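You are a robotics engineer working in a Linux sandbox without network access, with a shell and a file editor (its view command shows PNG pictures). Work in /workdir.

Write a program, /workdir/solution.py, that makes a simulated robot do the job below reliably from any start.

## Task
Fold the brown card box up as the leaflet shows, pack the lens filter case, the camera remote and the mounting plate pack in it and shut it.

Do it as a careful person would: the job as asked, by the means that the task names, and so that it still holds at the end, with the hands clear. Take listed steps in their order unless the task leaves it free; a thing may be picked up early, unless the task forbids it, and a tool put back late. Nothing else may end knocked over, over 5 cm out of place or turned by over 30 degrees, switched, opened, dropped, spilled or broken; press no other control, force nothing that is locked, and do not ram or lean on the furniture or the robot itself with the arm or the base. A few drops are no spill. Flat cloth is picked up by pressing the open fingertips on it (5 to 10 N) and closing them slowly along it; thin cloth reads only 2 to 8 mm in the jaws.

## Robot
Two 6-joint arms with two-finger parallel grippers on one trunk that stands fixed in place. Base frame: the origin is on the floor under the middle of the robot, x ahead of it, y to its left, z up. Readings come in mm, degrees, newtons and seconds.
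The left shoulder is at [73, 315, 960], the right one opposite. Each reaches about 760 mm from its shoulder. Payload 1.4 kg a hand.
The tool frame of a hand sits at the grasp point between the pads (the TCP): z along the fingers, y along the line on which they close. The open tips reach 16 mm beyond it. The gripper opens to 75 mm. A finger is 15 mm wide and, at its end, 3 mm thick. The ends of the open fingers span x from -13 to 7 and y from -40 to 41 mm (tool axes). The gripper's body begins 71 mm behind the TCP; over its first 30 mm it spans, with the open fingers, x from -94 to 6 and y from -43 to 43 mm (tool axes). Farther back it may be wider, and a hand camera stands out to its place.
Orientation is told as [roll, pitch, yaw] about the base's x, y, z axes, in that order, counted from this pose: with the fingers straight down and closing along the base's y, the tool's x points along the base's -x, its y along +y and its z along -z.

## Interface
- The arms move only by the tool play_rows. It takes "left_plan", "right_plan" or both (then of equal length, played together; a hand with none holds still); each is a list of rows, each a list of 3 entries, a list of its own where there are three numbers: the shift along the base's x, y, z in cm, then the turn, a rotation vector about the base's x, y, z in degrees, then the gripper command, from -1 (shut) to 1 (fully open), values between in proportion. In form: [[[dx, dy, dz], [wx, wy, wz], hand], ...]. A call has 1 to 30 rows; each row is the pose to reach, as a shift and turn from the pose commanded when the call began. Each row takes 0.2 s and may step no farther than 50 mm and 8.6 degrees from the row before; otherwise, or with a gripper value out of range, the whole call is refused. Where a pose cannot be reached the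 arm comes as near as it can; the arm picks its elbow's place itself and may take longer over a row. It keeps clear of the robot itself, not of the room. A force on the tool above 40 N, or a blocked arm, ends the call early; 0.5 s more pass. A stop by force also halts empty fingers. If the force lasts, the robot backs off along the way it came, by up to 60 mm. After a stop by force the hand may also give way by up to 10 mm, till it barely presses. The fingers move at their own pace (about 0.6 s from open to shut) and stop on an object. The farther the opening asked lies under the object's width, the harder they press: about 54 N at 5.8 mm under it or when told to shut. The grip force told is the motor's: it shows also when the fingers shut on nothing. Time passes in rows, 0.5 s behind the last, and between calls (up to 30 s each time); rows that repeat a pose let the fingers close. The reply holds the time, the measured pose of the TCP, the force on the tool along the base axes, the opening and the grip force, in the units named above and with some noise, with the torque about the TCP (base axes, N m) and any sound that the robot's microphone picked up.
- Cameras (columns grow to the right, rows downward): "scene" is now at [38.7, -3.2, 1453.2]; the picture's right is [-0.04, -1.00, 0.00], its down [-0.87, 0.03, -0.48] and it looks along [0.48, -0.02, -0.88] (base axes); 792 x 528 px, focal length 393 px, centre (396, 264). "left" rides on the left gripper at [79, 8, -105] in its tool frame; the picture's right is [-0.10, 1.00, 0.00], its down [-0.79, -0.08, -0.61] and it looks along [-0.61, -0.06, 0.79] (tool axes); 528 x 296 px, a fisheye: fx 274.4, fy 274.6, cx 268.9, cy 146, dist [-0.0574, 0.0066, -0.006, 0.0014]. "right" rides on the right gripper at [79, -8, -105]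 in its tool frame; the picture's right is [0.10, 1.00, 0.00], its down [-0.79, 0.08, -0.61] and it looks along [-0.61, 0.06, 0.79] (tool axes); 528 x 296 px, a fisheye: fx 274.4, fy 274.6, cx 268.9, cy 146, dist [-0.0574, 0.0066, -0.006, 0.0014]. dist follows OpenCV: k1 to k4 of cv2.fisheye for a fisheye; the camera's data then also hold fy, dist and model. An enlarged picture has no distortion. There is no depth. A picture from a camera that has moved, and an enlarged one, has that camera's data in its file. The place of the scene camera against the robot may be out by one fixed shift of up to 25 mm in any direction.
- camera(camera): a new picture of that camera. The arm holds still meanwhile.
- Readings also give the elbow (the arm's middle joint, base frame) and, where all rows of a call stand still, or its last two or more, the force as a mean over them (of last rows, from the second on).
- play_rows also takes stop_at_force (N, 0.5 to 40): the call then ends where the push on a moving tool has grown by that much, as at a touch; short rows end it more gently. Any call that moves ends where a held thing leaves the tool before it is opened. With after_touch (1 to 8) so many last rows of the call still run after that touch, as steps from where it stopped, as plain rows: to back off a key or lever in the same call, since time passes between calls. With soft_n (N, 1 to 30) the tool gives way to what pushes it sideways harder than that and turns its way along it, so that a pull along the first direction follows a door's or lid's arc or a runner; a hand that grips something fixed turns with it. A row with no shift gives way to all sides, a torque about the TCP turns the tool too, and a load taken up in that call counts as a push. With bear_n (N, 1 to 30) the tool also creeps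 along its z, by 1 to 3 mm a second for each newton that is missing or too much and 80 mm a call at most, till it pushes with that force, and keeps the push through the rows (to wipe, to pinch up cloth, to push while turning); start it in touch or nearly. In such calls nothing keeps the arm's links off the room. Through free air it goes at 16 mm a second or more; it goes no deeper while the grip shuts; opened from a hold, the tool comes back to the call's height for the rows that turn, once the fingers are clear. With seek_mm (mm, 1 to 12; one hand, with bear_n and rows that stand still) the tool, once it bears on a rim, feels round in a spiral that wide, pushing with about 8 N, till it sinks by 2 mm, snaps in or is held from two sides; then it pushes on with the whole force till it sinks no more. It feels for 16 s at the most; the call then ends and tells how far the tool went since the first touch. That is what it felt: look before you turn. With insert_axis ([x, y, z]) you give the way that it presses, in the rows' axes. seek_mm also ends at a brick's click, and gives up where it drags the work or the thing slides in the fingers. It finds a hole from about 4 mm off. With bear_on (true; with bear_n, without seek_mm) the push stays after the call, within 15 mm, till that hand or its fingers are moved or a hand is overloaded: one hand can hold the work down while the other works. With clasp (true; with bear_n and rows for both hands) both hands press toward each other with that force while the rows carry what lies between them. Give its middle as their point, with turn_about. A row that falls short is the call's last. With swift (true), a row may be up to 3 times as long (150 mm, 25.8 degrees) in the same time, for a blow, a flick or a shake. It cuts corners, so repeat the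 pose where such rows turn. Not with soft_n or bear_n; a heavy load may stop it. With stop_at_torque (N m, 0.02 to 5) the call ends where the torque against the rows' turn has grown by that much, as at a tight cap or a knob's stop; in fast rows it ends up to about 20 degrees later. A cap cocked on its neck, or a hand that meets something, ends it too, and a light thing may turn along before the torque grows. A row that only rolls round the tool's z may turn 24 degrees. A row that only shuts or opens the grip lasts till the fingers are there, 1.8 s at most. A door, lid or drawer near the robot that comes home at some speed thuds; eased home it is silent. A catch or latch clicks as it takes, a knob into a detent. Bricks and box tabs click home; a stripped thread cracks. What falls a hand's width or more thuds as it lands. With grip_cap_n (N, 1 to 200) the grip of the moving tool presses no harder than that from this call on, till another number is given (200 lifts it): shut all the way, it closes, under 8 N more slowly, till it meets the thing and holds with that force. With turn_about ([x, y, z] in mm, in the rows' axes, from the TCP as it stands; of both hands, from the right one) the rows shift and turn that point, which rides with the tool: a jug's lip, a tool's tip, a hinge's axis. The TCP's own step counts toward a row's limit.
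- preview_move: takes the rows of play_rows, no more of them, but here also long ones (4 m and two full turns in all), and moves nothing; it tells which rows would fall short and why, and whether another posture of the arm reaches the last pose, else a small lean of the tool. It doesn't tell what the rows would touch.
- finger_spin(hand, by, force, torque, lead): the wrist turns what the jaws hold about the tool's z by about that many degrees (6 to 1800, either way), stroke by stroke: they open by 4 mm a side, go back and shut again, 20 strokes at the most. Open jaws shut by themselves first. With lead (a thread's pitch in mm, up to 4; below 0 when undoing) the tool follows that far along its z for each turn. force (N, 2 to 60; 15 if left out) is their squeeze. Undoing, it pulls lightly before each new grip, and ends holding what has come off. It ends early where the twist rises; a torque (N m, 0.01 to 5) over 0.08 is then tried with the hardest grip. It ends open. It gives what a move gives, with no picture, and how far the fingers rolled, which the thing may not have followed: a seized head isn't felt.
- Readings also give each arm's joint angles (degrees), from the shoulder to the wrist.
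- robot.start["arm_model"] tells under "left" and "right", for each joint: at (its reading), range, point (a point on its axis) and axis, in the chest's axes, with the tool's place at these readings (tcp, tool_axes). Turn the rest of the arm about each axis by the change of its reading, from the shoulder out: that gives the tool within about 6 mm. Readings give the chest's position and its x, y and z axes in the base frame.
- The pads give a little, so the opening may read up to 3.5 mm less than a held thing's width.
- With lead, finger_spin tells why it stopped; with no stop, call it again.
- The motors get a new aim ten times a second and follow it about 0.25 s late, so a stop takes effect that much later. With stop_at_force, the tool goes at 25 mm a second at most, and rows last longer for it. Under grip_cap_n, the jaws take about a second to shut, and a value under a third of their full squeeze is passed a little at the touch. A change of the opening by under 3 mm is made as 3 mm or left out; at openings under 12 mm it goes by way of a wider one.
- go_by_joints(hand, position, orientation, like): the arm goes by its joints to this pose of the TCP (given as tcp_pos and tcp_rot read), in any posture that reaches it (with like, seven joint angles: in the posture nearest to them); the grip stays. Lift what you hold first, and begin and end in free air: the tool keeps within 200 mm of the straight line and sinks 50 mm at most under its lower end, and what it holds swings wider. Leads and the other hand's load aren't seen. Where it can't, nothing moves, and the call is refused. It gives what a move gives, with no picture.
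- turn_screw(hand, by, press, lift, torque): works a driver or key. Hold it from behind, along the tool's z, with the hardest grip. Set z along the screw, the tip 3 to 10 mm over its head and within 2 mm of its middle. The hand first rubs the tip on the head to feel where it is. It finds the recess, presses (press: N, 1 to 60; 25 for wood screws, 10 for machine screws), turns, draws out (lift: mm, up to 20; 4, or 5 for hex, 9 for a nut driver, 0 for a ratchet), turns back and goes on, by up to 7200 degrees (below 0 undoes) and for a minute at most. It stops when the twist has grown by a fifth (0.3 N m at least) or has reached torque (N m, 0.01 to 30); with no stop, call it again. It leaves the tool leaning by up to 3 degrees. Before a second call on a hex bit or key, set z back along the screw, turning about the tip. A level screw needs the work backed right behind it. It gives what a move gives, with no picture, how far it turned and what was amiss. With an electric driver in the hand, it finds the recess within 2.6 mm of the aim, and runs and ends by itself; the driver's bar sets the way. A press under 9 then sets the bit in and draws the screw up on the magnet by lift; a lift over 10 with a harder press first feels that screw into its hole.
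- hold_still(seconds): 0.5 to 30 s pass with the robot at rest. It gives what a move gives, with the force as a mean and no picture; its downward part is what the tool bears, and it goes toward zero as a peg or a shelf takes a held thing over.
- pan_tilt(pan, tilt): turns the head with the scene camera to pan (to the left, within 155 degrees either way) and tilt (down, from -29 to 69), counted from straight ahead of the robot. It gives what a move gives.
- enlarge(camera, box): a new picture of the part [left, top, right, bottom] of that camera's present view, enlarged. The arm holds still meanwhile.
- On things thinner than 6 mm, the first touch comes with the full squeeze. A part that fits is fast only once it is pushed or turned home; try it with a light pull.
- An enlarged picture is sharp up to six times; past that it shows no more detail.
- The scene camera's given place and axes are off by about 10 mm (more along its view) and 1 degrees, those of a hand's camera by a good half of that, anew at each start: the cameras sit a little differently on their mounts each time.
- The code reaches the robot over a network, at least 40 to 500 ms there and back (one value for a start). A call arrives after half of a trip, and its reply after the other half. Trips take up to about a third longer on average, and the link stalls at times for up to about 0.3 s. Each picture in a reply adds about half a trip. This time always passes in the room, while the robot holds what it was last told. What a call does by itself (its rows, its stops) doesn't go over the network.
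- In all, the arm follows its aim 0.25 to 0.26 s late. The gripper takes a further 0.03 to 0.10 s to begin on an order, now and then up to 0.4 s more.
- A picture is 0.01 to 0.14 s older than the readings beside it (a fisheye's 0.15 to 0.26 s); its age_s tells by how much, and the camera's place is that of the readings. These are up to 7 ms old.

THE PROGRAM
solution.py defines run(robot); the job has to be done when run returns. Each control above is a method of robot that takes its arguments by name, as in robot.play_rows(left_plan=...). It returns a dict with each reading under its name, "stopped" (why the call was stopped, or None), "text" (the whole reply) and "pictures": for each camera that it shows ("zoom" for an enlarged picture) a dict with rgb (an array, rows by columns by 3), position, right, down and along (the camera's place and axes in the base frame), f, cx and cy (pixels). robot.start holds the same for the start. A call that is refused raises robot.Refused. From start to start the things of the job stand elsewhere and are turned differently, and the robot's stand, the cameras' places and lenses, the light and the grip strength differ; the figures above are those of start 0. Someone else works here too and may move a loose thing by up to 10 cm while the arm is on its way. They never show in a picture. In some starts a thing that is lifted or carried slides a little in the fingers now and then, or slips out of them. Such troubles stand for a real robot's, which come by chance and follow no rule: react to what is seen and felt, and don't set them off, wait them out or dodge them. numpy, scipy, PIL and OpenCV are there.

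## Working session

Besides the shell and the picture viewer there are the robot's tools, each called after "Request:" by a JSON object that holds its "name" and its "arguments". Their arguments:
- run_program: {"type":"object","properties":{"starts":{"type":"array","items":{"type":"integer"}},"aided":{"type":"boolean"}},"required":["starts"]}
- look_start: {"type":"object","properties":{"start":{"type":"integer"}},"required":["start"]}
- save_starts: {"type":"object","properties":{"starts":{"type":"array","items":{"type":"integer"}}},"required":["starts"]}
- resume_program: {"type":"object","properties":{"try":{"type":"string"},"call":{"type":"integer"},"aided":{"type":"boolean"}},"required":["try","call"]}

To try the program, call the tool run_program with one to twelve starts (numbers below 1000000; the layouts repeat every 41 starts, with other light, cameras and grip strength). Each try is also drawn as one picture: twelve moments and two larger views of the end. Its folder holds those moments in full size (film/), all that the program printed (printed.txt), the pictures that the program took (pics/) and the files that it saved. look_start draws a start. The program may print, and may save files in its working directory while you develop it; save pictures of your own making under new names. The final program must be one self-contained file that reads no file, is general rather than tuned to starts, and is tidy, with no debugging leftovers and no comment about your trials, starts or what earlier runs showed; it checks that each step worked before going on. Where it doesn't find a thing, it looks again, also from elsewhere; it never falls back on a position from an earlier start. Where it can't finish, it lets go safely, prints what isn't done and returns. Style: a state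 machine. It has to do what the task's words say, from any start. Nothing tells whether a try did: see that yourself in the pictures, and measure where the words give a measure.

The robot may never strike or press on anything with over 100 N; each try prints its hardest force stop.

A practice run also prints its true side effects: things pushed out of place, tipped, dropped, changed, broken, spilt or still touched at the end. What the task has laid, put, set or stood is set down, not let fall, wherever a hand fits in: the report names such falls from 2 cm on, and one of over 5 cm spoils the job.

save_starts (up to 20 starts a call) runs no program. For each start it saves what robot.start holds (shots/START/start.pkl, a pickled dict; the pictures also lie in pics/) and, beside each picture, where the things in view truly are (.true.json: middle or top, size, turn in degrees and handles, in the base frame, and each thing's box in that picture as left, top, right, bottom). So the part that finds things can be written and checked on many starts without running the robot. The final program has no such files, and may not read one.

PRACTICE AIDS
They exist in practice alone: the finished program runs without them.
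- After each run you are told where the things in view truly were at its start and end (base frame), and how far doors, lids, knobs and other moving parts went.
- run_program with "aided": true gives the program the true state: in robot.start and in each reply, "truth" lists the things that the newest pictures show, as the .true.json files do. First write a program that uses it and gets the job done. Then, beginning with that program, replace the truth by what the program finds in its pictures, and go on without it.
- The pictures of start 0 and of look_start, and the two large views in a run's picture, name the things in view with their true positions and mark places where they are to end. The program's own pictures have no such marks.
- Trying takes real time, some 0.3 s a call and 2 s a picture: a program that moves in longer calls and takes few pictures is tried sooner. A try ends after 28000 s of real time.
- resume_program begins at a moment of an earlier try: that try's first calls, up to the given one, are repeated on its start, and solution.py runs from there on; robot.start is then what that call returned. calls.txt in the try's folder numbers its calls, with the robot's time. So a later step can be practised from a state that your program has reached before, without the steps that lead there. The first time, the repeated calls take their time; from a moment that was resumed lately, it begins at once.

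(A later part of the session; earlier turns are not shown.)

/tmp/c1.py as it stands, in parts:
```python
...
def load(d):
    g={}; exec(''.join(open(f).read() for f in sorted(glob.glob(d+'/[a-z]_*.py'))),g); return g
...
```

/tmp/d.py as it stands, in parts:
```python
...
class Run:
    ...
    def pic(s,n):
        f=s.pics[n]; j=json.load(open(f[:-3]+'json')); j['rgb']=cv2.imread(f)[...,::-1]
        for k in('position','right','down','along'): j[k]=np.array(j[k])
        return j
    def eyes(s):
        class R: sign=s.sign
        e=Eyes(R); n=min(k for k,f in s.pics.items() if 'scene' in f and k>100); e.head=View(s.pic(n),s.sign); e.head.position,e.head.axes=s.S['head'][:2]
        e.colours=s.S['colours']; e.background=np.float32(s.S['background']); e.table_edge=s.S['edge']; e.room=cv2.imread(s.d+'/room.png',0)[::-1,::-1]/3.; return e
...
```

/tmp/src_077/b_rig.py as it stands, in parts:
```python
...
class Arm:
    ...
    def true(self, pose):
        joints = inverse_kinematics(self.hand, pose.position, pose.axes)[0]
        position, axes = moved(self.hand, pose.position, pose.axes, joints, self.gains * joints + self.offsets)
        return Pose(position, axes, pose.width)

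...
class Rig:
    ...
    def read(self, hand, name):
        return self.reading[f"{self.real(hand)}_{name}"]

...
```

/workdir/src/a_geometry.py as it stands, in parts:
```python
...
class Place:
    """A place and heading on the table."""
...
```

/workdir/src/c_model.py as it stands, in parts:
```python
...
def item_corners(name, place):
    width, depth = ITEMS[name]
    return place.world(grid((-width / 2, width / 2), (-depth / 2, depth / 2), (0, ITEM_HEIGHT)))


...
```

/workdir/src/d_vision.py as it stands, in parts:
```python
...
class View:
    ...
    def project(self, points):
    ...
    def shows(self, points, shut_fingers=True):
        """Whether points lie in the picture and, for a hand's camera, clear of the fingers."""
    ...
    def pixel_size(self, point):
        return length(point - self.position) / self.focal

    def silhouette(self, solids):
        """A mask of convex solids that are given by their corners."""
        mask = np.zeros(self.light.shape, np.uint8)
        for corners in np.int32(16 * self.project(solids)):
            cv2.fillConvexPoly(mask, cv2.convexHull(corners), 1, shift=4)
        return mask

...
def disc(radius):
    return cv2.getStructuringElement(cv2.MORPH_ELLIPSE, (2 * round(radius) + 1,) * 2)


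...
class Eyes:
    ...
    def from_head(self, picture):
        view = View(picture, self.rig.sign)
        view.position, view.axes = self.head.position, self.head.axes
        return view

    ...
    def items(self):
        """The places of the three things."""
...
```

```bash
cd /workdir && tail -c +29001 src/e_skills.py; cat src/f_job.py
```

```text
 return abs(self.rig.width(hand) - ITEMS[name][0] + 1.5) < 5 and self.rig.squeeze(hand) > 5

    def put(self, source, target, name, height):
        """Carry the held thing at a height from one plane's origin to another's and set it down."""
        hand, width = source.hand, ITEMS[name][0] + 9
        target.bias = UP * source.bias[2]
        path = [source.pose(0, 25, 0, 0)]
        for share in np.linspace(0, 1, 6):
            path.append(self.aloft(source, target, share, height))
        path.append(target.pose(0, min(height, 75), 0, 0))
        for poses in (path[:2], path[2:]):
            source.go(*poses, rest=1)
            if not self.holds(hand, name):
                return False
        lead = self.rig.settle(hand, path[-1])
        target.bias = target.bias + lead * (1, 1, 0)
        target.go(target.pose(0, 14, 0, 0), step=15)
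        target.go(target.pose(0, 1, 0, 0, push=(0, -4)), step=6, rest=1)
        z = target.where()[1] - source.bias[2] + lead[2]
        target.go(target.pose(0, min(z, 20), 0, 0), jaws(width), rest=3)
        target.go(target.pose(0, 85, 0, width), step=20)
        return True

    @staticmethod
    def aloft(source, target, share, height):
        """A pose on the way between two planes, turning the way that the wrist allows."""
        ends = [plane.pose(0, height, 0, 0) for plane in (source, target)]
        low = [plane.pose(0, 60, 0, 0) for plane in (source, target)]
        joints = [inverse_kinematics(source.hand, pose.position, pose.axes)[0] for pose in low]
        axes = forward_kinematics(source.hand, joints[0] + share * (joints[1] - joints[0]))[3]
        tips = [pose.position + pose.axes @ TIP for pose in ends]
        tip = tips[0] + share * (tips[1] - tips[0])
        across = np.cross(unit((tip - SHOULDER[source.hand]) * (1, 1, 0)), UP)
        for tilt in range(0, 50, 5):
            tilted = Rotation.from_rotvec(across * np.radians(tilt)).as_matrix() @ axes
            if inverse_kinematics(source.hand, tip - tilted @ TIP, tilted)[1] > 6:
                break
        return aim(source.hand, tip, tilted, 0)

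    def rake(self, name, item, shift):
        """Press on a thing that the jaws cannot take, and slide it."""
        way, distance = unit(shift), length(shift)
        start = max(-12, distance / -5)
        options = [(Plane(self.rig, hand, item.origin - way * start, way, side), roll)
                   for hand in HANDS for side in (1, -1) for roll in (20, 35, 42, 50, 58)]
        (plane, roll), _ = easiest(options, [
            strain(plane.hand, *plane.keys(((0, 16, roll), (0, 70, roll), (distance, 16, roll)))) + 0.2 * roll
            for plane, roll in options])
        plane.arrive(plane.pose(0, 80, roll, 0), plane.pose(0, 40, roll, 0))
        plane.go(plane.pose(0, ITEM_HEIGHT, roll, 0, push=(0, -4)), step=8)
        plane.go(plane.pose(distance, ITEM_HEIGHT, roll, 0, push=(1.5, -4)), step=12, rest=1)
        self.rig.lift(plane.hand, 70)


# ---------------------------------------------------------------------------------------------
# The job
# ---------------------------------------------------------------------------------------------

STARTED = 13
EDGE_ON = 55
PRY_OFFSETS = (0, 0, 0, -4, 4, -8, 8)
IN_BOX = {"lens filter case": (44, -23), "camera remote": (-24, 31), "mounting plate pack": (-35, -25)}
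ROOM_IN_BOX = vec(-82, -84), vec(82, 76)


def work_places(edge):
    """Where the arms can do each part of the job, on a table whose near edge is at this x."""
    return {
        "near": Place(max(395, edge + 182), 140, 10),
        "far": Place(np.clip(edge + 180, 370, 410), 140, 10),
        "tray": Place(np.clip(edge + 180, 390, 410), 140, 10),
        "near wing": Place(max(450, edge + 215), 50, -13),
        "lid": Place(np.clip(edge + 125, 450, 460), 50, -13),
        "back": Place(np.clip(edge + 100, 420, 435), 130, 0),
        "right hand": Place(np.clip(edge + 80, 400, 425), 10, 0),
    }


class Job:
    """A state machine: each state looks, acts on what it sees and names the state that follows."""

    def __init__(self, robot):
        self.rig = Rig(robot)
        self.hands = Hands(self.rig)
        self.eyes = Eyes(self.rig)
        self.box = None
        self.places = {}
        self.unconfirmed = {}
        self.state = "survey"
        self.states = {
            "survey": (self.survey, "find the blank"),
            "sides": (self.fold_sides, "fold the sides up"),
            "ears": (self.fold_ears, "turn the ears in"),
            "front": (self.fold_front, "roll the front wall in"),
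            "lid panels": (self.fold_lid_panels, "fold the lid's wings and flap"),
            "back": (self.fold_back, "raise the back wall"),
            "pack": (self.pack, "pack the things"),
            "shut": (self.shut, "shut the box"),
        }

    def run(self):
        try:
            while self.state != "done":
                self.state = self.states[self.state][0]()
            print("The box is folded, packed and shut.")
        except (Stuck, self.rig.robot.Refused) as trouble:
            self.let_go()
            names = list(self.states)
            left = [self.states[name][1] for name in names[names.index(self.state):]]
            print(f"Stopped: {trouble}. Not done: {'; '.join(left)}.")

    def let_go(self):
        try:
            for hand in HANDS:
                if length(self.rig.position(hand) - PARKED[hand].position) > 30:
                    self.rig.move(**{hand: [self.rig.measured(hand, min(75, self.rig.width(hand) + 15))]}, rest=2)
                    self.rig.lift(hand, 80)
            self.rig.park()
        except self.rig.robot.Refused:
            pass

    def look(self, place=None, **expected):
        """See the box anew. Angles that the last move should have changed are given as ranges."""
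        self.rig.park()
        self.box = self.eyes.box(self.box, place, expected)
        return self.box

    def survey(self):
        self.rig.park()
        self.box = self.eyes.survey()
        self.places = work_places(self.eyes.table_edge)
        return "sides"

    def bring(self, goal, tolerance=(15, 5)):
        """Move the box to a place on the table, after taking loose things out of its way."""
        self.clear_way(goal)
        for _ in range(4):
            if self.box.place.near(goal, *tolerance):
                return
            if max(self.box.angles["near"], self.box.angles["far"]) > 60:
                self.hands.carry(self.box, goal)
            else:
                self.hands.drag(self.box.place, goal, self.eyes.table_edge)
            self.look(goal)
        if not self.box.place.near(goal, 30, 10):
            raise Stuck("the box does not slide to its place")

    def swept(self, *places):
        return np.concatenate([self.box.changed(place).corners() for place in (self.box.place,) + places])

    def within_walls(self, item):
        return abs(self.box.place.local(item.origin)[:2]).max() < HALF

    def clear_way(self, goal):
        for _ in range(8):
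            items = self.eyes.items()
            blocking = [name for name, item in items.items() if not self.within_walls(item)
                        and outside(item_corners(name, item), self.swept(goal)).min() < 22]
            if not blocking:
                return
            self.set_aside(blocking[0], items)
        raise Stuck("a thing stays in the box's way")

    def obstacles(self, name, items):
        """A function that tells how deep points of a hand would reach into things other than this one."""
        solids = [item_corners(other, item) for other, item in items.items() if other != name] + list(self.box.solids())

        def depth(points):
            far_out = (points[..., 2] > TABLE + 30) & (points[..., 0] > self.eyes.table_edge + 250)
            result = np.where(far_out & (self.eyes.room_at(points) < 10), 5.0, 0.0)
            for solid in solids:
                low = points[..., 2] < solid[:, 2].max() + 5
                if low.any():
                    result[low] = np.maximum(result[low], 6 - outside(points[low], solid))
            return np.minimum(result, 12)
        return depth

    def take(self, plane, name, item):
        """Pick a thing up if the hand's camera finds it in place, or if the head has twice seen it there."""
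        self.hands.reach_for(plane, name)
        seen = self.eyes.item(name, item, plane.hand)
        if seen and length(seen.origin - item.origin) < 15 and abs(wrap(seen.yaw - item.yaw, 90)) < 12:
            plane.origin = seen.origin
        elif length(self.unconfirmed.get(name, 0) - item.origin) > 5:
            self.unconfirmed[name] = item.origin
            self.rig.lift(plane.hand, 40)
            return False
        return self.hands.pick(plane, name)

    def set_aside(self, name, items):
        """Move a thing to a free spot beside the work, within easy reach."""
        item = self.eyes.item(name, items[name]) or items[name]
        leans = (0, 10, -10, 20, -20, 30, 38, 44)
        plane, cost = self.hands.grips(name, item, self.obstacles(name, items), leans, (0, 12, -12, 24, -24))[0]
        if cost > IN_REACH + 6:
            self.hands.rake(name, item, self.free_way(name, items, plane.hand))
        elif self.take(plane, name, item):
            self.hands.put(plane, self.free_spot(name, items, plane), name, 30)
        self.look()

    def crowding(self, name, items, spots, places):
        """By how much spots for a thing lack room from the box at some places, from other things and from edges."""
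        short = np.maximum(0, 85 - outside(spots, self.swept(*places))) + np.maximum(0, 65 - self.eyes.room_at(spots))
        for other, item in items.items():
            if other != name:
                short += np.maximum(0, 105 - length(spots - item.origin))
        return short

    def free_way(self, name, items, hand):
        """A shift that brings a thing nearer to a shoulder and keeps it clear of the rest."""
        start = items[name].origin
        turns = np.arange(-50, 51, 10)
        shifts = 110 * turn(2, turns) @ unit((SHOULDER[hand] - start) * (1, 1, 0))
        crowding = sum(self.crowding(name, items, start + share * shifts, ()) for share in (0.5, 1))
        return easiest(shifts, crowding + 0.5 * abs(turns))[0]

    def free_spot(self, name, items, plane):
        """The plane in which to set a held thing down, square to the arm and out of the box's way."""
        spots = grid(np.arange(270, 600, 15), np.arange(-600, 601, 15), [TABLE])
        spots = spots[abs(length((spots - SHOULDER[plane.hand])[:, :2]) - 370) < 130]
        first = {"sides": 0, "ears": 2, "front": 2, "lid panels": 3}.get(self.state, 5)
        crowding = self.crowding(name, items, spots, list(self.places.values())[first:6])
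        targets = [Plane(self.rig, plane.hand, spot, np.cross(UP, unit((spot - SHOULDER[plane.hand]) * (1, 1, 0))), side, plane.lean)
                   for spot in spots for side in (1, -1)]
        tips, axes = map(np.array, zip(*(target.keys(((0, 2, 0), (0, 85, 0))) for target in targets)))
        costs = np.repeat(crowding + 0.02 * length(spots - plane.origin), 2) + strain(plane.hand, tips, axes)
        costs += np.maximum(0, 50 - clearance(tips, axes).min(axis=1))
        return easiest(targets, costs)[0]

    def stand_up(self, name, hand, start, finish, least):
        """Pry a panel off the table at one place, and fold it at another until it rests upright."""
        offsets, missed = iter(PRY_OFFSETS * 2), False
        for _ in range(10):
            angle = self.box.angles[name]
            if angle >= least:
                return
            if angle < STARTED + 12 * missed:
                self.bring(start)
                self.hands.pry(self.box, name, hand, self.eyes.table_edge, next(offsets))
                self.look(**{name: (0, 45)})
                missed = False
            else:
                self.clear_way(finish)
                missed = not self.hands.fold_over(self.box, name, hand, finish)
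                self.look(finish, **{name: (0, 100)})
                if not missed and EDGE_ON < self.box.angles[name] < least:
                    self.look(**{name: (least, 100)})
        if self.box.angles[name] < least - 5:
            raise Stuck(f"the {name} panel does not stay up")

    def fold_sides(self):
        places = self.places
        if self.box.place.x < 400:
            self.stand_up("far", "left", places["far"], places["far"], 74)
        self.stand_up("near", "left", places["near"], places["tray"], 74)
        self.stand_up("far", "left", places["far"], places["tray"], 74)
        return "ears"

    def fold_ears(self):
        for _ in range(4):
            ears = [name for name in EARS if self.box.angles[name] < 72]
            if not ears:
                return "front"
            self.bring(self.places["tray"])
            hold = self.hands.hold("right", self.box.place, 0, -305, 10, lean=(0, -25))
            for name in ears:
                self.hands.turn_ear(self.box, name)
            self.hands.unhold(hold)
            self.look(**dict.fromkeys(ears, (0, 110)), near=(70, 100), far=(70, 100))
        raise Stuck("an ear does not stay in")

    def fold_front(self):
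        offsets, missed, silent = iter(PRY_OFFSETS * 2), False, 0
        for _ in range(12):
            self.bring(self.places["tray"], (20, 6))
            angles = self.box.angles
            if angles["front"] > 28:
                clicked = self.hands.roll_front(self.box)
                if clicked:
                    self.box = self.box.changed(front=90, top=83, inner=97, near=90, far=90)
                    self.look()
                else:
                    self.look(front=(20, 92), top=(0, 90), inner=(0, 100), near=(60, 92), far=(60, 92))
                silent += not clicked
                if self.box.angles["front"] > 82 and (clicked or silent > 2):
                    return "lid panels"
            elif angles["inner"] + angles["top"] < STARTED + 12 * missed:
                self.hands.pry(self.box, "inner", "left", self.eyes.table_edge, next(offsets))
                self.look(inner=(0, 45))
                missed = False
            else:
                missed = not self.hands.lift_front(self.box)
                self.look(front=(0, 70), inner=(0, 70))
        raise Stuck("the front wall's tabs do not click in")

    def crease_wing(self, name, least):
        """A wing only goes into the box if it rests at a right angle or more."""
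        for peak in (158, 163, 168):
            if self.box.angles[name] >= least:
                return
            self.bring(self.places["lid"], (25, 7))
            self.hands.flatten(self.box, name, "right", peak)
            self.look(**{name: (60, 110)})

    def fold_lid_panels(self):
        places = self.places
        for name, start in (("near wing", places["near wing"]), ("far wing", places["lid"])):
            self.stand_up(name, "right", start, places["lid"], 65)
            self.crease_wing(name, 90)
        self.stand_up("flap", "right", places["lid"], places["lid"], 73)
        for name in ("near wing", "far wing"):
            self.crease_wing(name, 88)
        return "back"

    def fold_back(self):
        self.bring(self.places["back"])
        for _ in range(3):
            self.hands.raise_back(self.box)
            self.look(back=(0, 60), lid=(0, 30))
            if self.box.angles["back"] + self.box.angles["lid"] > 33:
                return "pack"
        raise Stuck("the back wall does not rise")

    def pack(self):
        for _ in range(16):
            items = self.eyes.items()
            loose = [name for name, item in items.items() if not self.within_walls(item)]
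            if loose:
                self.pack_one(min(loose, key=lambda name: -items[name].y), items)
            elif not self.box.place.near(self.places["back"], 20, 6):
                self.bring(self.places["back"])
            elif not any(self.clear_of_walls(name, item) for name, item in items.items()):
                return "shut"
        raise Stuck("a thing does not get into the box")

    def clear_of_walls(self, name, item):
        """Slide a packed thing inward if it lies where a wing or the flap has to go, and tell whether it did."""
        item = self.eyes.item(name, item, cover=self.box.solid("near")) or item
        corners = self.box.place.local(item_corners(name, item))[:, :2]
        excess = corners - np.clip(corners, *ROOM_IN_BOX)
        if not excess.any():
            return False
        shift = -excess.sum(axis=0) / 4
        self.hands.rake(name, item, self.box.place.vector(*(shift + 10 * unit(shift))))
        self.look()
        return True

    def way_in(self, name, items, place):
        """The cost of packing a thing into the box at a place, and the planes in which to take it and set it down."""
        options = []
        for plane, cost in self.hands.grips(name, items[name], self.obstacles(name, items), (10, 20, 25)):
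            target = Plane(self.rig, plane.hand, place.point(*IN_BOX[name], CARD), place.vector(0, 1), 1, plane.lean)
            options.append((max(cost, strain(plane.hand, *target.keys(((0, 0, 0), (0, 85, 0))))), plane, target))
        return min(options, key=lambda option: option[0])

    def pack_one(self, name, items):
        item = items[name] = self.eyes.item(name, items[name]) or items[name]
        cost, plane, target = self.way_in(name, items, self.box.place)
        if cost > IN_REACH:
            for place in (self.places["back"], self.places["right hand"]):
                if self.way_in(name, items, place)[0] < IN_REACH - 5 and not self.box.place.near(place, 15, 5):
                    return self.bring(place)
            return self.set_aside(name, items)
        if self.take(plane, name, item):
            beyond_lid = self.box.place.local(item.origin)[1] < -HALF
            height = self.box.corners()[:, 2].max() - TABLE + 30 if beyond_lid else 85
            self.hands.put(plane, target, name, height)
            target.go(self.hands.aloft(target, target, 0, height + 15).raised(0, self.rig.width(plane.hand)))
        self.look()

    def shut(self):
        self.hands.shut_lid(self.box)
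        self.look(back=(20, 92), lid=(0, 96), flap=(40, 104))
        angles = self.box.angles
        if angles["back"] > 78 and angles["back"] + angles["lid"] > 174:
            return "done"
        raise Stuck("the lid is not shut")


def run(robot):
    Job(robot).run()
```

```bash
cd /workdir && cat dev/hooks.py dev/check.py; cat tools/mk tools/Q tools/L; cat tools/resume.py; cat /tmp/d.py; ls tools; ls -d tries/* runs/* 2>/dev/null | tail -20; ls
```

```text
# ---- development hooks -----------------------------------------------------------------------
import pickle, time, sys
np.set_printoptions(precision=1,suppress=True,linewidth=220)
LOG=open('log.txt','w'); DATA=[]; TRUTH={}; FRESH=set(); GOT=set(); NCALL=[0]; RIG=[None]
def log(*a):
    print(*['%.1f'%x if isinstance(x,(float,np.floating)) else x for x in a],file=LOG,flush=True)
TN={'front wall':'front','wall top':'top','inner wall':'inner','back wall':'back','lid':'lid','lid flap':'flap'}
def note(r):
    if 'truth' in r: FRESH.clear()
    for t in r.get('truth',[]):
        n=t['name'].replace('brown card box','').strip() or 'box'; TRUTH[n]=t; FRESH.add(n)
def tname(n,sign):
    if n in TN: return TN[n]
    w=n.split(); s='near' if (w[0]=='right')==(sign>0) else 'far'
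    return s+{'side':'','lid':' wing','front':' front ear','back':' back ear'}[w[1]]
def true_box(rig,prior=None):
    t=TRUTH['box']; c=t['centre']; yaw=wrap(t['yaw']+180) if rig.sign>0 else -wrap(t['yaw'])
    a=dict(prior.angles) if prior else {}
    a.update({tname(n,rig.sign):t['now'] for n,t in TRUTH.items() if 'now' in t and (n in FRESH or not prior)})
    P=Place(c[0],c[1]*rig.sign,yaw); GOT.update(tname(n,rig.sign) for n in FRESH if 'now' in TRUTH[n]); direct={tname(n,rig.sign) for n in FRESH if 'now' in TRUTH[n]}
    for n in FRESH:
        if n.endswith('ear'):
            side=tname(n,rig.sign).split()[0]; v=np.array(TRUTH[n]['axis'])*(1,rig.sign,1)@P.axes; sg=-1 if side=='near' else 1
            ang=atand(v[2],sg*v[0]); ang=(ang+20)%180-20
            if side not in direct: a[side]=float(ang); GOT.add(side)
    return Box(P,a)
def true_items(rig):
    return {n:(Place(TRUTH[n]['centre'][0],TRUTH[n]['centre'][1]*rig.sign,TRUTH[n]['yaw']*rig.sign),TRUTH[n]['centre'][2]-748,TRUTH[n]['tilt']) for n in ITEMS if n in TRUTH}
SHORT={'near':'n','far':'f','near front ear':'nf','far front ear':'ff','far back ear':'fb','near back ear':'nb','front':'c1','top':'c2','inner':'c3','near wing':'nw','far wing':'fw','flap':'fl','back':'c4','lid':'c5'}
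def show(b,former=None):
    return '(%.0f,%.0f,%.0f) '%(b.place.x,b.place.y,b.place.yaw)+' '.join('%s=%.0f'%(s,b.angles[n]) for n,s in SHORT.items() if abs(b.angles[n]-(former.angles[n] if former else 0))>1.4)
_call=Rig.call
def call(self,control,**k):
    RIG[0]=self
    try: r=_call(self,control,**k)
    except self.robot.Refused as e:
        log('  REFUSED',control,str(e)[:120]); raise
    NCALL[0]+=1; note(r)
    for l in r['text'].split('\n'):
        if not l.startswith(('clock','left_','right_','chest','head pan','taken','stops so far')) and 'joints allow' not in l and 'times; it has' not in l and l.strip():
            log('  !',NCALL[0],sys._getframe(2).f_code.co_name,sys._getframe(3).f_code.co_name,l.replace('; the commanded pose is now the measured one','').replace('approached as far as the arm can: ','')[:150])
    return r
Rig.call=call
def traced(cls,name,detail=False):
    f=getattr(cls,name)
    def g(self,*a,**k):
        n=NCALL[0]; r=f(self,*a,**k)
        log(n,name,*[x if isinstance(x,(str,int,float)) else '(%.0f,%.0f,%.0f)'%(x.x,x.y,x.yaw) for x in a if isinstance(x,(str,int,float,Place))],*(['->',r] if isinstance(r,(bool,np.bool_)) else []),*WAY); WAY.clear(); return r
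    setattr(cls,name,g)
WAY=[]
_choose=Hands.choose
def choose(self,*a,**k):
    r=_choose(self,*a,**k); WAY[:]=['[%.0f %d %d c%.0f]'%(*r[0],r[1])]; return r
Hands.choose=choose
for n in('drag','carry','pry','fold_over','flatten','turn_ear','lift_front','roll_front','raise_back','shut_lid','pick','put','rake'):
    if hasattr(Hands,n): traced(Hands,n)


AIDED=lambda:'box' in TRUTH
def keep(tag,**info):
    DATA.append(dict(tag=tag,n=NCALL[0],sign=RIG[0].sign,truth=dict(TRUTH),fresh=set(FRESH),**info)); pickle.dump(DATA,open('data.pkl','wb'))
def pk(b): return (b.place.x,b.place.y,b.place.yaw,dict(b.angles))
def after(cls,name):
    def deco(fn):
        f=getattr(cls,name)
        def g(self,*a,**k):
            r=f(self,*a,**k); fn(self,r,*a,**k); return r
        setattr(cls,name,g)
    return deco
OFF=[None]; LASTQ=[0]; LASTV=[None]
def mine(P):
    T,M=OFF[0]; p=M.world(T.local(P.origin)); return Place(p[0],p[1],P.yaw+M.yaw-T.yaw)
@after(Eyes,'enlarged')
def _(s,v,*a): LASTV[0]=NCALL[0]
@after(BoxFit,'quality')
def _(s,q,b):
    LASTQ[0]=q
    if q<=.5: log('  lowq %.2f'%q,show(b))
@after(Eyes,'survey')
def _(s,b):
    log('survey',NCALL[0],show(b),'edge',s.table_edge,'sign',s.rig.sign,'colours',np.round(s.colours,2).tolist())
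    for h,c in s.cameras.items(): log('  ',h,int(np.any(c.weights,axis=(1,2)).sum()),len(c.views),c.errors)
    if AIDED(): OFF[0]=(true_box(s.rig).place,b.place); log('   true',show(true_box(s.rig)))
    keep('survey',box=pk(b),head=(s.head.position,s.head.axes,s.head.focal,s.head.centre),colours=s.colours,background=s.background.astype(np.float16),edge=s.table_edge,errors={h:c.errors for h,c in s.cameras.items()},told={h:[(p.position,p.axes) for p in c.poses] for h,c in s.cameras.items()})
    cv2.imwrite('room.png',np.uint8(np.clip(s.room*3,0,255))[::-1,::-1])
@after(Eyes,'box')
def _(s,b,former,goal,expected):
    err=''
    if AIDED():
        GOT.clear(); T=true_box(s.rig,b); T.place=mine(T.place); e=T.place.local(b.place.origin)[:2]; ey=wrap(b.place.yaw-T.place.yaw)
        err=' '.join('%s:%.0f'%(k,T.angles[n]) for n,k in SHORT.items() if abs(b.angles[n]-T.angles[n])>(2.4 if 'wing' in n else 3.4) and n not in('top',) and not(n=='inner' and b.angles['front']>80))
        if length(e)>2.5 or abs(ey)>1: err+=' POS %s %.1f'%(e,ey)
        if TRUTH['box']['tilt']: err+=' tilt %s'%TRUTH['box']['tilt']
    log('   ',NCALL[0],show(b,former),*(['q%.2f'%LASTQ[0]] if LASTQ[0]<.65 else []),*(['| true',err] if err else []))
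    keep('box',prior=pk(former),goal=goal and (goal.x,goal.y,goal.yaw),expected=expected,now=pk(b),true=pk(T) if AIDED() else None)
WAS={}
def cmp_item(s,n,P,tag):
    t=''
    if AIDED() and OFF[0] and n in TRUTH:
        T,z,tilt=true_items(s.rig)[n]; T=mine(T); d=length(T.origin-P.origin) if P else 0
        if P and (d>4 or abs(wrap(T.yaw-P.yaw,90))>5) or not P or z>5 or tilt: t='| true (%.0f,%.0f,%.0f) z%d tilt%d'%(T.x,T.y,T.yaw,z,tilt)
    if t or not P or n not in WAS or length(WAS[n].origin-P.origin)>5: log('   ',NCALL[0],tag,n.split()[-1],'(%.0f,%.0f,%.0f)'%(P.x,P.y,P.yaw) if P else None,t)
    if P: WAS[n]=P
@after(Eyes,'items')
def _(s,r):
    for n,P in r.items(): cmp_item(s,n,P,'items')
@after(Eyes,'item')
def _(s,r,n,near,hand=None,cover=None):
    cmp_item(s,n,r,'hover' if hand else 'zoom')
    if hand: keep('hover',name=n,near=(near.x,near.y,near.yaw),hand=hand,told=(s.rig.told(hand).position,s.rig.told(hand).axes))
_run=run
def run(robot):
    note(robot.start)
    try: _run(robot)
    except Exception:
        import traceback; log(traceback.format_exc()); raise
    log('end',NCALL[0],'clock',RIG[0].reading['clock'],*([show(true_box(RIG[0]))]+['%s %s z%d t%d'%(n.split()[-1],true_box(RIG[0]).place.local(P.origin)[:2],z,t) for n,(P,z,t) in true_items(RIG[0]).items()] if AIDED() else []))
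#!/bin/bash
# mk files... : source parts + hooks + experiment
cd /workdir; cat src/[a-z]_*.py dev/hooks.py "$@" > solution.py; python3 -m py_compile solution.py
#!/usr/bin/env python3
# Q [run number] [starts] : condensed logs
import sys,glob,re
runs=sorted(glob.glob('/workdir/runs/[0-9]*_start*'))
num=sys.argv[1] if len(sys.argv)>1 and sys.argv[1]!='-' else runs[-1].split('/')[-1][:3]
for d in [r for r in runs if r.split('/')[-1].startswith(num)]:
    s=d.split('start')[-1]
    if sys.argv[2:] and s not in sys.argv[2:]: continue
    try: L=open(d+'/log.txt').read().split('\n')
    except: continue
    out=[]; seen=set()
    ab={'drag':'D','carry':'C','pry':'p','fold_over':'F','flatten':'fl','turn_ear':'','lift_front':'LF','roll_front':'RF','raise_back':'RB','shut_lid':'SH','pick':'pk','put':'put','rake':'RAKE'}
    for l in L:
        w=l.split()
        if not w: continue
        if w[0]=='survey': out.append('S%s edge%s%s'%(w[2],w[w.index('edge')+1][:3],' MIRROR' if 'sign -1' in l else ''))
        elif w[0] in('left','right'):
            if int(w[1])<16: out.append('%s views %s'%(w[0],w[1]))
        elif w[0]=='true': pass
        elif w[0]=='!':
            t=' '.join(w[2:])
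            if 'click, click' in t: continue
            t=re.sub(r'\(the readings.*|\(1 is at the shoulder\)|the force on the tool passed its limit at|hand|and 0.0 degrees|\(row \d+:','',t); t=re.sub(r'\s+',' ',t)
            k=re.sub(r'\d+','',t)
            if k not in seen: out.append('{%s %s}'%(w[1],t.replace('go ','')[:95]))
            seen.add(k)
        elif w[0]=='end': out.append('\n  '+re.sub(r' (nf|ff|fb|nb)=\d+','',re.sub(r'\s+',' ',l)))
        elif w[0].isdigit() and len(w)>1 and w[1] in ab:
            t=ab[w[1]]
            if w[1] in('pick','put','rake'): t+=':'+[x for x in w if x in('case','remote','pack')][0]+(w[-3] if w[1]=='put' and w[-3]=='30' else '')
            if 'False' in l: t+='@%s=FALSE'%w[0]
            if t: out.append(t)
        elif w[0].isdigit() and len(w)>1 and w[1] in('items','hover','zoom'):
            m=re.search(r'\((-?\d+),(-?\d+),.*true \((-?\d+),(-?\d+),.*z(-?\d+) tilt(\d+)',l)
            if m:
                x,y,X,Y,z,t=map(int,m.groups())
                if (x-X)**2+(y-Y)**2>64 or t>3:
                    k=(w[2],x//5,y//5,X//5,Y//5)
                    if k not in seen: out.append('<'+' '.join(w)+'>')
                    seen.add(k)
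            elif 'None' in l: out.append('<'+' '.join(w)+'>')
        elif w[0].isdigit() and len(w)>1 and w[1].startswith('('):
            a,_,t=l.partition('| true'); est=dict(x.split('=') for x in a.split() if '=' in x)
            bad=[x for x in t.split() if ':' in x and x.split(':')[0] in est and abs(int(x.split(':')[1])-int(est[x.split(':')[0]]))>5]
            m=re.search(r'POS \[\s*(\S+)\s+(\S+?)\s*\] (\S+)',t)
            if m and (abs(float(m[1]))>4 or abs(float(m[2]))>4 or abs(float(m[3]))>1.5): bad.append(m[0])
            if 'tilt' in t: bad.append(t[t.index('tilt'):])
            q=[x for x in a.split() if x.startswith('q')]
            if est or bad or q: out.append(','.join(['%s=%s'%kv for kv in est.items()]+q)+('(TRUE@%s %s)'%(w[0],' '.join(bad)) if bad else ''))
        else: out.append('\n  '+l[:160])
    print('##',s,' '.join(out))
#!/bin/bash
# L [start] : log of the newest run
cd /workdir; d=$(ls -d runs/*start$1* | tail -1); [ -n "$1" ] && d=$(ls -d runs/*start$1 runs/*start$1_* 2>/dev/null | sort | tail -1); echo $d; cut -c1-230 $d/log.txt
#!/usr/bin/env python3
# resume.py run call state [extra files] : build a solution.py that goes on from a moment of a try
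import sys,pickle,zlib,base64,subprocess,cv2,numpy as np
d,n,state=sys.argv[1],int(sys.argv[2]),sys.argv[3]
D=pickle.load(open(f'/workdir/runs/{d}/data.pkl','rb'))
S=[e for e in D if e['tag']=='survey'][-1]; B=[e for e in D if e['tag']=='box' and e['n']<=n]
room=cv2.imread(f'/workdir/runs/{d}/room.png',0)[::-1,::-1]
st=dict(S,room=np.ascontiguousarray(room),background=np.int8(np.round(S['background'].astype(float)*20)),now=B[-1]['now'] if B else S['box'],truth0=S['truth'],truth=B[-1]['truth'] if B else S['truth']); st.pop('told')
open('/workdir/dev/_resume.py','w').write('''
import zlib,base64
ST=pickle.loads(zlib.decompress(base64.b64decode(%r)))
def restore(robot):
    job=Job(robot); rig,eyes=job.rig,job.eyes; RIG[0]=rig; NCALL[0]=%d
    if ST['sign']<0: rig.mirror()
    eyes.head=View(eyes.picture('scene'),rig.sign); eyes.head.position,eyes.head.axes=ST['head'][:2]
    for h in HANDS:
        c=eyes.cameras[h]=HandCamera(h,View(eyes.picture(h),rig.sign),rig.told(h)); c.errors=ST['errors'][h]; rig.arms[h]=c.arm(c.errors)
    eyes.colours,eyes.table_edge=ST['colours'],ST['edge']; eyes.background=np.float32(ST['background'])/20; eyes.room=ST['room']/3.0
    job.box=Box(Place(*ST['now'][:3]),ST['now'][3]); job.places=work_places(eyes.table_edge); job.state=%r
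    if 'truth' in robot.start and 'box' in ST['truth0']:
        now=dict(TRUTH); TRUTH.update(ST['truth0']); OFF[0]=(true_box(rig).place,Place(*ST['box'][:3])); TRUTH.update(ST['truth']); TRUTH.update(now)
    DATA.append(dict(ST,told=None,truth=ST['truth0'],background=np.float16(eyes.background))); cv2.imwrite('room.png',ST['room'][::-1,::-1])
    return job
def _run(robot):
    job=restore(robot)
    (experiment if 'experiment' in globals() else Job.run)(job)
'''%(base64.b64encode(zlib.compress(pickle.dumps(st))).decode(),n,state))
subprocess.run(['/workdir/tools/mk','dev/check.py','dev/_resume.py',*sys.argv[4:]])
import sys,glob,json,pickle,re,os
exec(''.join(open(f).read() for f in sorted(glob.glob('/workdir/src/[a-z]_*.py'))))
np.set_printoptions(precision=1,suppress=True,linewidth=200)
class Run:
    def __init__(s,name):
        s.d='/workdir/runs/'+name; s.D=pickle.load(open(s.d+'/data.pkl','rb')); s.S=[e for e in s.D if e['tag']=='survey'][-1]; s.sign=s.S['sign']
        calls=[l.split() for l in open(s.d+'/calls.txt') if l[0].isdigit()]; s.calls={int(c[0]):c[3] for c in calls}
        pics=sorted([f for f in glob.glob(s.d+'/pics/*.png') if not os.path.basename(f).startswith('000')],key=lambda f:int(os.path.basename(f).split('_')[0]))
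        ns=[n for n,c in s.calls.items() if c in('camera','enlarge')]; s.pics=dict(zip(ns[::-1],pics[::-1])); s.ok=len(ns)==len(pics)
    def pic(s,n):
        f=s.pics[n]; j=json.load(open(f[:-3]+'json')); j['rgb']=cv2.imread(f)[...,::-1]
        for k in('position','right','down','along'): j[k]=np.array(j[k])
        return j
    def eyes(s):
        class R: sign=s.sign
        e=Eyes(R); n=min(k for k,f in s.pics.items() if 'scene' in f and k>100); e.head=View(s.pic(n),s.sign); e.head.position,e.head.axes=s.S['head'][:2]
        e.colours=s.S['colours']; e.background=np.float32(s.S['background']); e.table_edge=s.S['edge']; e.room=cv2.imread(s.d+'/room.png',0)[::-1,::-1]/3.; return e
def mk(t): return Box(Place(*t[:3]),t[3])
def draw(im,v,b,c):
    for S in b.solids():
        p=v.project((S[::2]+S[1::2])/2); cv2.polylines(im,[np.int32(p*16)],True,c,1,cv2.LINE_AA,4)
L
Q
R
S
bench.py
geom.py
km.py
lib.py
maps.py
mk
mock.py
mont.py
plot.py
rch.py
reach.py
reach2.py
rect.py
resume.py
summ.py
top.py
top2.py
runs/075_start8
runs/076_start14
runs/076_start5
runs/076_start8
runs/077_start0
runs/077_start5
runs/077_start6
runs/077_start8
runs/078_start6
runs/079_start6
runs/080_start10
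runs/080_start13
runs/080_start14
runs/080_start18
runs/080_start26
runs/080_start28
runs/080_start3
runs/080_start32
runs/080_start37
runs/080_start38
__pycache__
dev
pics
runs
shots
solution.py
src
start0
tools
view
```

```bash
cd /workdir && tools/Q 080 3 10 18 13 | cut -c1-3000
```

```text
## 10 S(484,168,-30) edge285 D D D p n=13,f=2,c1=2 F@176=FALSE n=11 p n=19 F n=81,nf=0 p f=6 p f=14 <253 items pack (442,-369,34) | true (461,-374,-73) z0 tilt0> {262 fold_over left out of reach, row 14 joint 4 at its end ; short by 11.0 mm )} F f=80 f=82,nf=84,ff=89,fb=85,nb=84 p f=78,c3=8 p c3=18 LF c1=45,c3=46 {372 seat_tabs left out of reach, row 1 the arm can't take that pose from this posture; short by 0.0} {373 seat_tabs stopped in row 3 (left ): 45 N } {380 unhold roll_front right out of reach, row 12 the arm can't take that pose from this posture; sh} RF@358=FALSE n=92,f=88,c1=92,c3=78 {394 roll_front stopped in row 7 (left ): the held thing left the tool} RF@384=FALSE n=82,f=82,c1=56,c2=24,c3=88(TRUE@410 c3:71) {423 seat_tabs stopped in row 10 (left ): the held thing left the tool} RF pk:pack put:pack30 C f=88 {475 pry stopped in row 1 (right ): 40 N } p nw=12 p nf=82,nw=20 F nw=78 fl nw=92 p fw=15 F fw=80 fl fw=90 p fl=18 F fl=80 C RB c4=32,c5=14 pk:case put:case RAKE:remote RAKE:remote RAKE:remote RAKE:remote RAKE:remote RAKE:remote RAKE:remote RAKE:remote RAKE:remote RAKE:remote RAKE:remote RAKE:remote RAKE:remote RAKE:remote RAKE:remote 
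  end 812 clock 1400.3 (439,129,-1) n=89 f=89 c1=90 c2=82 c3=97 nw=93 fw=92 fl=80 c4=35 c5=10 case [ 44.4 -22.2] z3 t0 remote [283.7 248. ] z0 t0 pack [ -39.7 -534.8] z0 t0
## 13 
    REFUSED go_by_joints it found no way there; nothing moved {125 travel table_views left out of reach, row 3 joint 4 at its end ; short by 27.0 mm and 2.0 degre} 
    REFUSED go_by_joints it found no way there; nothing moved {129 travel table_views left out of reach, row 7 joint 4 at its end ; short by 10.0 mm )} 
    REFUSED go_by_joints it found no way there; nothing moved 
    REFUSED go_by_joints it found no way there; nothing moved {137 travel table_views right out of reach, row 3 joint 4 at its end ; short by 26.0 mm and 1.0 degr} 
    REFUSED go_by_joints it found no way there; nothing moved {141 travel table_views right out of reach, row 7 joint 4 at its end ; short by 10.0 mm )} 
    REFUSED go_by_joints it found no way there; nothing moved S(390,175,-2) edge198 
    REFUSED go_by_joints it found no way there; nothing moved 
    REFUSED go_by_joints it found no way there; nothing moved 
    REFUSED go_by_joints it found no way there; nothing moved 
    REFUSED go_by_joints it found no way there; nothing moved 
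    REFUSED go_by_joints it found no way there; nothing moved 
    REFUSED go_by_joints it found no way there; nothing moved <175 items case (220,419,13) | true (226,408,-92) z0 tilt0> <175 items pack (396,-395,75) | true (392,-404,107) z0 tilt0> D p f=16 F f=78,ff=2 
    REFUSED go_by_joints it found no way there; nothing moved 
    REFUSED go_by_joints it found no way there; nothing moved 
    REFUSED go_by_joints it found no way there; nothing moved 
    REFUSED go_by_joints it found no way there; nothing moved 
    REFUSED go_by_joints it found no way there; nothing moved 
    REFUSED go_by_joints it found no way there; nothing moved C f=77 p n=12 {282 pry stopped in row 2 (left ): 40 N } p n=15 
    REFUSED go_by_joints it found no way there; nothing moved 
    REFUSED go_by_joints it found no way there; nothing moved 
    REFUSED go_by_joints it found no way there; nothing moved 
    REFUSED go_by_joints it found no way there; nothing moved 
    REFUSED go_by_joints it found no way there; nothing moved 
    REFUSED go_by_joints it found no way there; nothing moved <314 items case (219,420,149) | true (226,408,-92) z0 tilt0> F n=60,nf=18(TRUE@325 n:78 nf:-0) 
    REFUSED go_by_joints it found no way there; nothing moved 
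    REFUSED go_by_joints it found no way there; nothing moved 
    REFUSED go_by_joints it found no way there; nothing moved 
    REFUSED go_by_joints it found no way there; nothing moved 
    REFUSED go_by_joints it found no way there; nothing moved <348 items case (671,833,98) | true (226,408,-92) z0 tilt0> F n=65(TRUE@358 n:81) 
    REFUSED go_by_joints it found no way there; nothing moved <365 items case (746,676,85) | true (226,408,-92) z0 tilt0> F 
    REFUSED go_by_joints it found no way there; nothing moved 
    REFUSED go_by_joints it found no way there; nothing moved 
    REFUSED go_by_joints it found no way there; nothing moved 
    REFUSED go_by_joints it found no way there; nothing moved 
    REFUSED go_by_joints it found no way there; nothing moved <399 items case (613,724,86) | true (226,408,-92) z0 tilt0> F 
    REFUSED go_by_joints it found no way there; nothing moved 
    REFUSED go_by_joints it found no way there; nothing moved 
    REFUSED go_by_joints it found no way there; nothing moved 
    REFUSED go_by_joints it found no way there; nothing moved 
    REFUSED go_by_joints it found no way there; nothing moved 
    REFUSED go_by_joints it found no way there; nothing moved <437 items case (218,418,159) | true (226,408,-92) z0 tilt0> F 
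    REFUSED go_by_joints it found no way there; nothing moved 
    REFUSED go_by_joints it found no way there; nothing moved 
    REFUSED go_by_joints it found no way there; nothing moved 
    REFUSED go_by_joints it found no way there; nothing moved 
    REFUSED go_by_joints it found no way there; nothing moved 
    REFUSED go_by_joints it found no way there; nothing moved F 
    REFUSED go_by_joints it found no way there; nothing moved 
    REFUSED go_by_joints it found no way there; nothing moved 
    REFUSED go_by_joints it found no way there; nothing moved 
    REFUSED go_by_joints it found no way there; nothing moved 
    REFUSED go_by_joints it found no way there; nothing moved 
    REFUSED go_by_joints it found no way there; nothing moved F 
    REFUSED go_by_joints it found no way there; nothing moved F 
  end 542 clock 751.4 (372,134,10) n=79 f=78 case [-104.4 294.6] z0 t0 remote [-11.2 368.5] z0 t0 pack [ -82. -533.9] z0 t0
## 18 S(479,260,-34) edge294 D n=2 D p n=14 F n=78 p p p f=16(TRUE@233 f:10) {244 fold_over left out of reach, row 14 joint 4 at its end ; short by 19.0 mm )} F f=77 nf=83,ff=89,fb=90,nb=90 C p c3=12 p f=76,c3=19 LF ff=86,c1=44,c3=42 {366 seat_tabs stopped in row 1 (left ): 40 N } {374 unhold roll_front right out of reach, row 12 the arm can't take that pose from this posture; sh} RF f=88 C nf=81,ff=82 p nw=15 F nw=66(TRUE@419 nw:79) fl nw=89 fl nw=95 p fw=22(TRUE@463 fw:15) F fw=79 fl fw=90 p fl=16 F fl=79 C fw=92 RB nf=82,c4=34,c5=10(TRUE@550 nf:90) pk:case put:case RAKE:remote RAKE:remote RAKE:remote RAKE:remote RAKE:remote RAKE:remote RAKE:remote RAKE:remote RAKE:remote RAKE:remote RAKE:remote RAKE:remote RAKE:remote RAKE:remote RAKE:remote 
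  end 749 clock 1016.2 (433,134,0) n=89 f=88 c1=90 c2=79 c3=100 nw=97 fw=92 fl=80 c4=34 c5=10 case [ 39. -21.] z3 t0 remote [299. 312.] z0 t0 pack [ 129. -546.] z0 t0
## 3 S(507,-64,-19) edge270 pk:case put:case30 D D p n=8 p n=18 F n=79 p n=84,f=8,q0.60(TRUE@229 n:78 f:0) C n=82,f=4 p p f=6,q0.63 C f=2 {294 pry stopped in row 2 (left ): 40 N } p n=81 p <314 items case (395,856,131) | true (342,434,27) z0 tilt0> p f=22(TRUE@331 f:13) {341 fold_over left out of reach, row 13 joint 4 at its end ; short by 7.0 mm )} F f=77 f=78,nf=86,ff=90,fb=86,nb=85 p f=74,c3=6 p c3=15 LF c1=48,c3=40 {447 seat_tabs stopped in row 1 (left ): 40 N } {455 unhold roll_front right out of reach, row 11 the arm can't take that pose from this posture; sh} RF f=88 C p nw=14 F nw=81 fl nw=93 p fw=10 p fw=29(TRUE@539 fw:21) F fw=78 fl fw=90 fl fw=95 p fl=14 F fl=80 C RB fl=78,c4=28,c5=18 pk:case put:case RAKE:remote RAKE:remote RAKE:remote RAKE:remote RAKE:remote RAKE:remote RAKE:remote RAKE:remote RAKE:remote RAKE:remote RAKE:remote {779 rake stopped in row 9 (left ): 40 N } RAKE:remote RAKE:remote RAKE:remote RAKE:remote 
  end 816 clock 1161.0 (413,150,1) n=89 f=89 c1=90 c2=80 c3=100 nw=93 fw=96 fl=80 c4=34 c5=10 case [ 39.6 -21.7] z3 t0 remote [297.7 149.8] z0 t0 pack [ 118.6 -597.2] z0 t0
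```

```bash
cd /workdir && python3 - <<'E'
import json,glob
for s in range(40):
    f=glob.glob(f'shots/{s}/pics/*scene*.true.json')
    T=json.load(open(f[0]))
    T=T if isinstance(T,list) else T.get('things',T)
    o=[]
    for t in T:
        n=t['name']
        if 'now' in t: continue
        c=t.get('centre') or t.get('top')
        o.append('%s(%d,%d,%d)'%(n.split()[-1],c[0],c[1],t.get('yaw',0)))
    print(s,' '.join(o))
E
```

```text
0 box(519,156,-172) case(445,439,-167) inside(519,154,-172) remote(647,448,176) pack(424,-384,142)
1 box(521,148,-166) case(393,519,114) inside(521,146,-166) remote(553,443,-114) pack(418,-245,61)
2 box(503,108,173) case(374,358,-55) inside(503,106,173) remote(306,439,-92) pack(347,-415,140)
3 box(505,-41,163) case(337,188,79) inside(504,-43,163) remote(696,305,-19) pack(542,-445,100)
4 box(389,118,175) case(432,462,-75) inside(389,116,175) remote(267,435,30) pack(581,-362,-85)
5 box(410,126,149) case(436,457,-75) inside(409,124,149) remote(343,431,-5) pack(397,-493,132)
6 box(336,125,177) case(558,462,-160) inside(336,124,177) remote(575,281,-9) pack(239,-440,27)
7 box(405,128,156) case(425,418,-16) inside(405,126,156) remote(299,397,-170) pack(583,-344,-149)
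8 box(361,-64,15) case(334,415,-42) inside(361,-63,15) remote(454,312,98) pack(373,-547,-151)
9 box(420,140,172) case(357,429,1) inside(420,139,172) remote(556,402,23) pack(458,-294,159)
10 box(500,165,149) case(383,430,66) inside(500,163,149) remote(727,372,-159) pack(471,-377,-74)
11 box(480,114,-179) case(456,398,48) inside(480,112,-179) remote(704,283,36) pack(435,-397,-1)
12 box(434,69,-168) case(501,413,-25) inside(434,67,-168) remote(324,364,-174) pack(344,-522,126)
13 box(382,173,178) case(218,406,-92) inside(381,171,178) remote(297,495,-2) pack(384,-406,107)
14 box(355,134,-170) case(676,185,150) inside(356,132,-170) remote(378,469,-31) pack(622,-454,-9)
15 box(357,23,-165) case(436,271,69) inside(357,22,-165) remote(612,343,163) pack(316,-389,-71)
16 box(405,115,-180) case(372,472,-149) inside(405,113,-180) remote(606,312,58) pack(352,-335,123)
17 box(449,-8,163) case(376,298,138) inside(448,-9,163) remote(462,287,22) pack(471,-529,85)
18 box(487,263,147) case(418,542,72) inside(486,261,147) remote(732,446,-5) pack(562,-412,-55)
19 box(342,105,162) case(288,404,125) inside(341,103,162) remote(473,435,129) pack(377,-308,-119)
20 box(403,108,171) case(425,408,11) inside(403,106,171) remote(581,340,125) pack(485,-477,-54)
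21 box(463,163,172) case(521,452,44) inside(463,161,172) remote(387,540,-56) pack(563,-345,167)
22 box(472,70,-173) case(618,372,60) inside(472,68,-173) remote(661,276,-17) pack(418,-402,-171)
23 box(440,11,177) case(490,355,-106) inside(439,9,177) remote(646,381,22) pack(405,-450,142)
24 box(399,17,-170) case(528,400,23) inside(399,15,-170) remote(360,359,-141) pack(495,-473,7)
25 box(484,116,179) case(505,465,26) inside(484,114,179) remote(716,332,-109) pack(392,-340,-55)
26 box(365,184,-164) case(243,448,-118) inside(366,183,-164) remote(365,482,-29) pack(226,-187,41)
27 box(377,47,169) case(515,429,-109) inside(377,46,169) remote(286,415,89) pack(282,-368,92)
28 box(390,158,166) case(423,426,-108) inside(390,156,166) remote(536,550,-92) pack(437,-303,173)
29 box(397,16,170) case(532,293,153) inside(397,14,170) remote(518,419,106) pack(343,-444,-90)
30 box(421,76,167) case(622,358,-97) inside(421,75,167) remote(381,396,38) pack(331,-448,-130)
31 box(404,88,146) case(288,339,-163) inside(404,87,146) remote(429,398,-43) pack(329,-362,12)
32 box(508,-26,167) case(457,309,-16) inside(508,-28,167) remote(567,280,141) pack(611,-524,71)
33 box(468,83,170) case(601,336,28) inside(467,81,170) remote(481,444,-89) pack(413,-353,-65)
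34 box(487,70,-177) case(400,374,108) inside(487,68,-177) remote(643,366,40) pack(618,-443,-96)
35 box(478,124,170) case(492,486,-160) inside(477,123,170) remote(352,357,-19) pack(428,-438,157)
36 box(486,35,-176) case(496,339,142) inside(486,33,-176) remote(614,335,13) pack(561,-392,38)
37 box(441,19,167) case(331,250,68) inside(440,18,167) remote(413,402,-153) pack(634,-414,86)
38 box(532,36,-173) case(445,319,93) inside(533,34,-173) remote(541,370,108) pack(547,-438,13)
39 box(366,176,169) case(281,405,-87) inside(366,174,169) remote(272,501,-38) pack(384,-281,13)
```

```bash
cd /workdir && cat > /tmp/i1.py <<'E'
exec(open('/tmp/d.py').read())
r=Run('080_start13'); e=r.eyes()
print(r.ok,[(n,os.path.basename(f)) for n,f in r.pics.items() if 160<n<180])
P=Place(226,408,-92)
for n,f in r.pics.items():
    if 160<n<180 and ('scene' in f or 'zoom' in f):
        v=e.from_head(r.pic(n)); c=item_corners('lens filter case',P)
        if not v.shows(c).all(): continue
        m=v.silhouette(c[None]); m=cv2.erode(m,disc(2))
        rgb=r.pic(n)['rgb'][:,::r.sign]
        around=cv2.dilate(m,disc(20/v.pixel_size(P.origin)))-cv2.dilate(m,disc(12/v.pixel_size(P.origin)))
        print(n,os.path.basename(f),rgb[m>0].mean(0),np.round(np.percentile(v.greenness[m>0],[10,50,90]),3).tolist(),'around',rgb[around>0].mean(0),np.round(np.percentile(v.greenness[around>0],[10,50,90]),3).tolist())
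        p=v.project(c); x0,y0=np.int32(p.min(0))-40; x1,y1=np.int32(p.max(0))+40
        cv2.imwrite('/tmp/c%d.png'%n,cv2.resize(np.uint8(np.clip(rgb[max(0,y0):y1,max(0,x0):x1,::-1]*3.,0,255)),None,fx=4,fy=4,interpolation=cv2.INTER_NEAREST))
E
python3 /tmp/i1.py; cat tools/mont.py
```

```text
True [(174, '212_right.png'), (170, '206_right.png'), (166, '201_right.png'), (162, '195_left.png')]
import cv2,numpy as np,glob,sys,os
# usage: mont.py rundir pattern cols width [indices]
cv2.imwrite('view/a.png',np.zeros((8,8,3),np.uint8)); d=sys.argv[1]
if d=='last': d=sorted(glob.glob('runs/*'))[-1]
elif not os.path.isdir(d): d=sorted(glob.glob(f'runs/{d}*'))[-1]
fs=sorted(glob.glob(f'{d}/{sys.argv[2]}'),key=lambda f:os.path.basename(f))
cols=int(sys.argv[3]);w=int(sys.argv[4])
if len(sys.argv)>5: fs=eval('fs[%s]'%sys.argv[5]) if ':' in sys.argv[5] else [fs[int(i)] for i in sys.argv[5].split(',')]
ims=[]
for f in fs:
    im=cv2.imread(f)
    if not ims: h=int(w*im.shape[0]/im.shape[1])
    im=cv2.resize(im,(w,h),interpolation=cv2.INTER_AREA);cv2.putText(im,os.path.basename(f)[:-4],(4,16),0,.5,(0,0,255),2);ims.append(im)
while len(ims)%cols: ims.append(ims[0]*0)
cv2.imwrite('view/a.png',np.vstack([np.hstack(ims[i:i+cols]) for i in range(0,len(ims),cols)]));print(d,len(fs))
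```

```bash
cd /workdir && sed -i 's/160<n<180/110<n<160/g' /tmp/i1.py && python3 /tmp/i1.py; ls /tmp/c1*.png
```

```text
True [(158, '190_left.png'), (154, '184_left.png'), (151, '180_zoom.png'), (150, '179_zoom.png'), (149, '178_scene.png'), (147, '175_right.png'), (143, '170_right.png'), (139, '164_right.png'), (135, '159_left.png'), (131, '153_left.png'), (127, '147_left.png'), (124, '143_zoom.png'), (123, '142_zoom.png'), (122, '141_scene.png'), (121, '140_scene.png'), (120, '139_zoom.png'), (118, '137_right.png'), (115, '134_right.png'), (112, '130_right.png')]
150 179_zoom.png [28.2 44.9 45.5] [-0.312, 0.028, 0.182] around [43.9 47.7 57.8] [-0.248, -0.221, -0.037]
149 178_scene.png [29.1 44.7 45.5] [-0.283, 0.014, 0.116] around [41.6 44.3 53.3] [-0.238, -0.206, -0.034]
123 142_zoom.png [28.3 44.9 45.6] [-0.317, 0.028, 0.185] around [43.9 47.7 57.8] [-0.249, -0.217, -0.035]
122 141_scene.png [29.  44.6 45.5] [-0.278, 0.016, 0.116] around [41.9 44.5 53.6] [-0.239, -0.208, -0.041]
121 140_scene.png [29.2 44.7 45.7] [-0.287, 0.015, 0.112] around [41.9 44.5 53.6] [-0.239, -0.206, -0.042]
/tmp/c121.png
/tmp/c122.png
/tmp/c123.png
/tmp/c149.png
/tmp/c150.png
```

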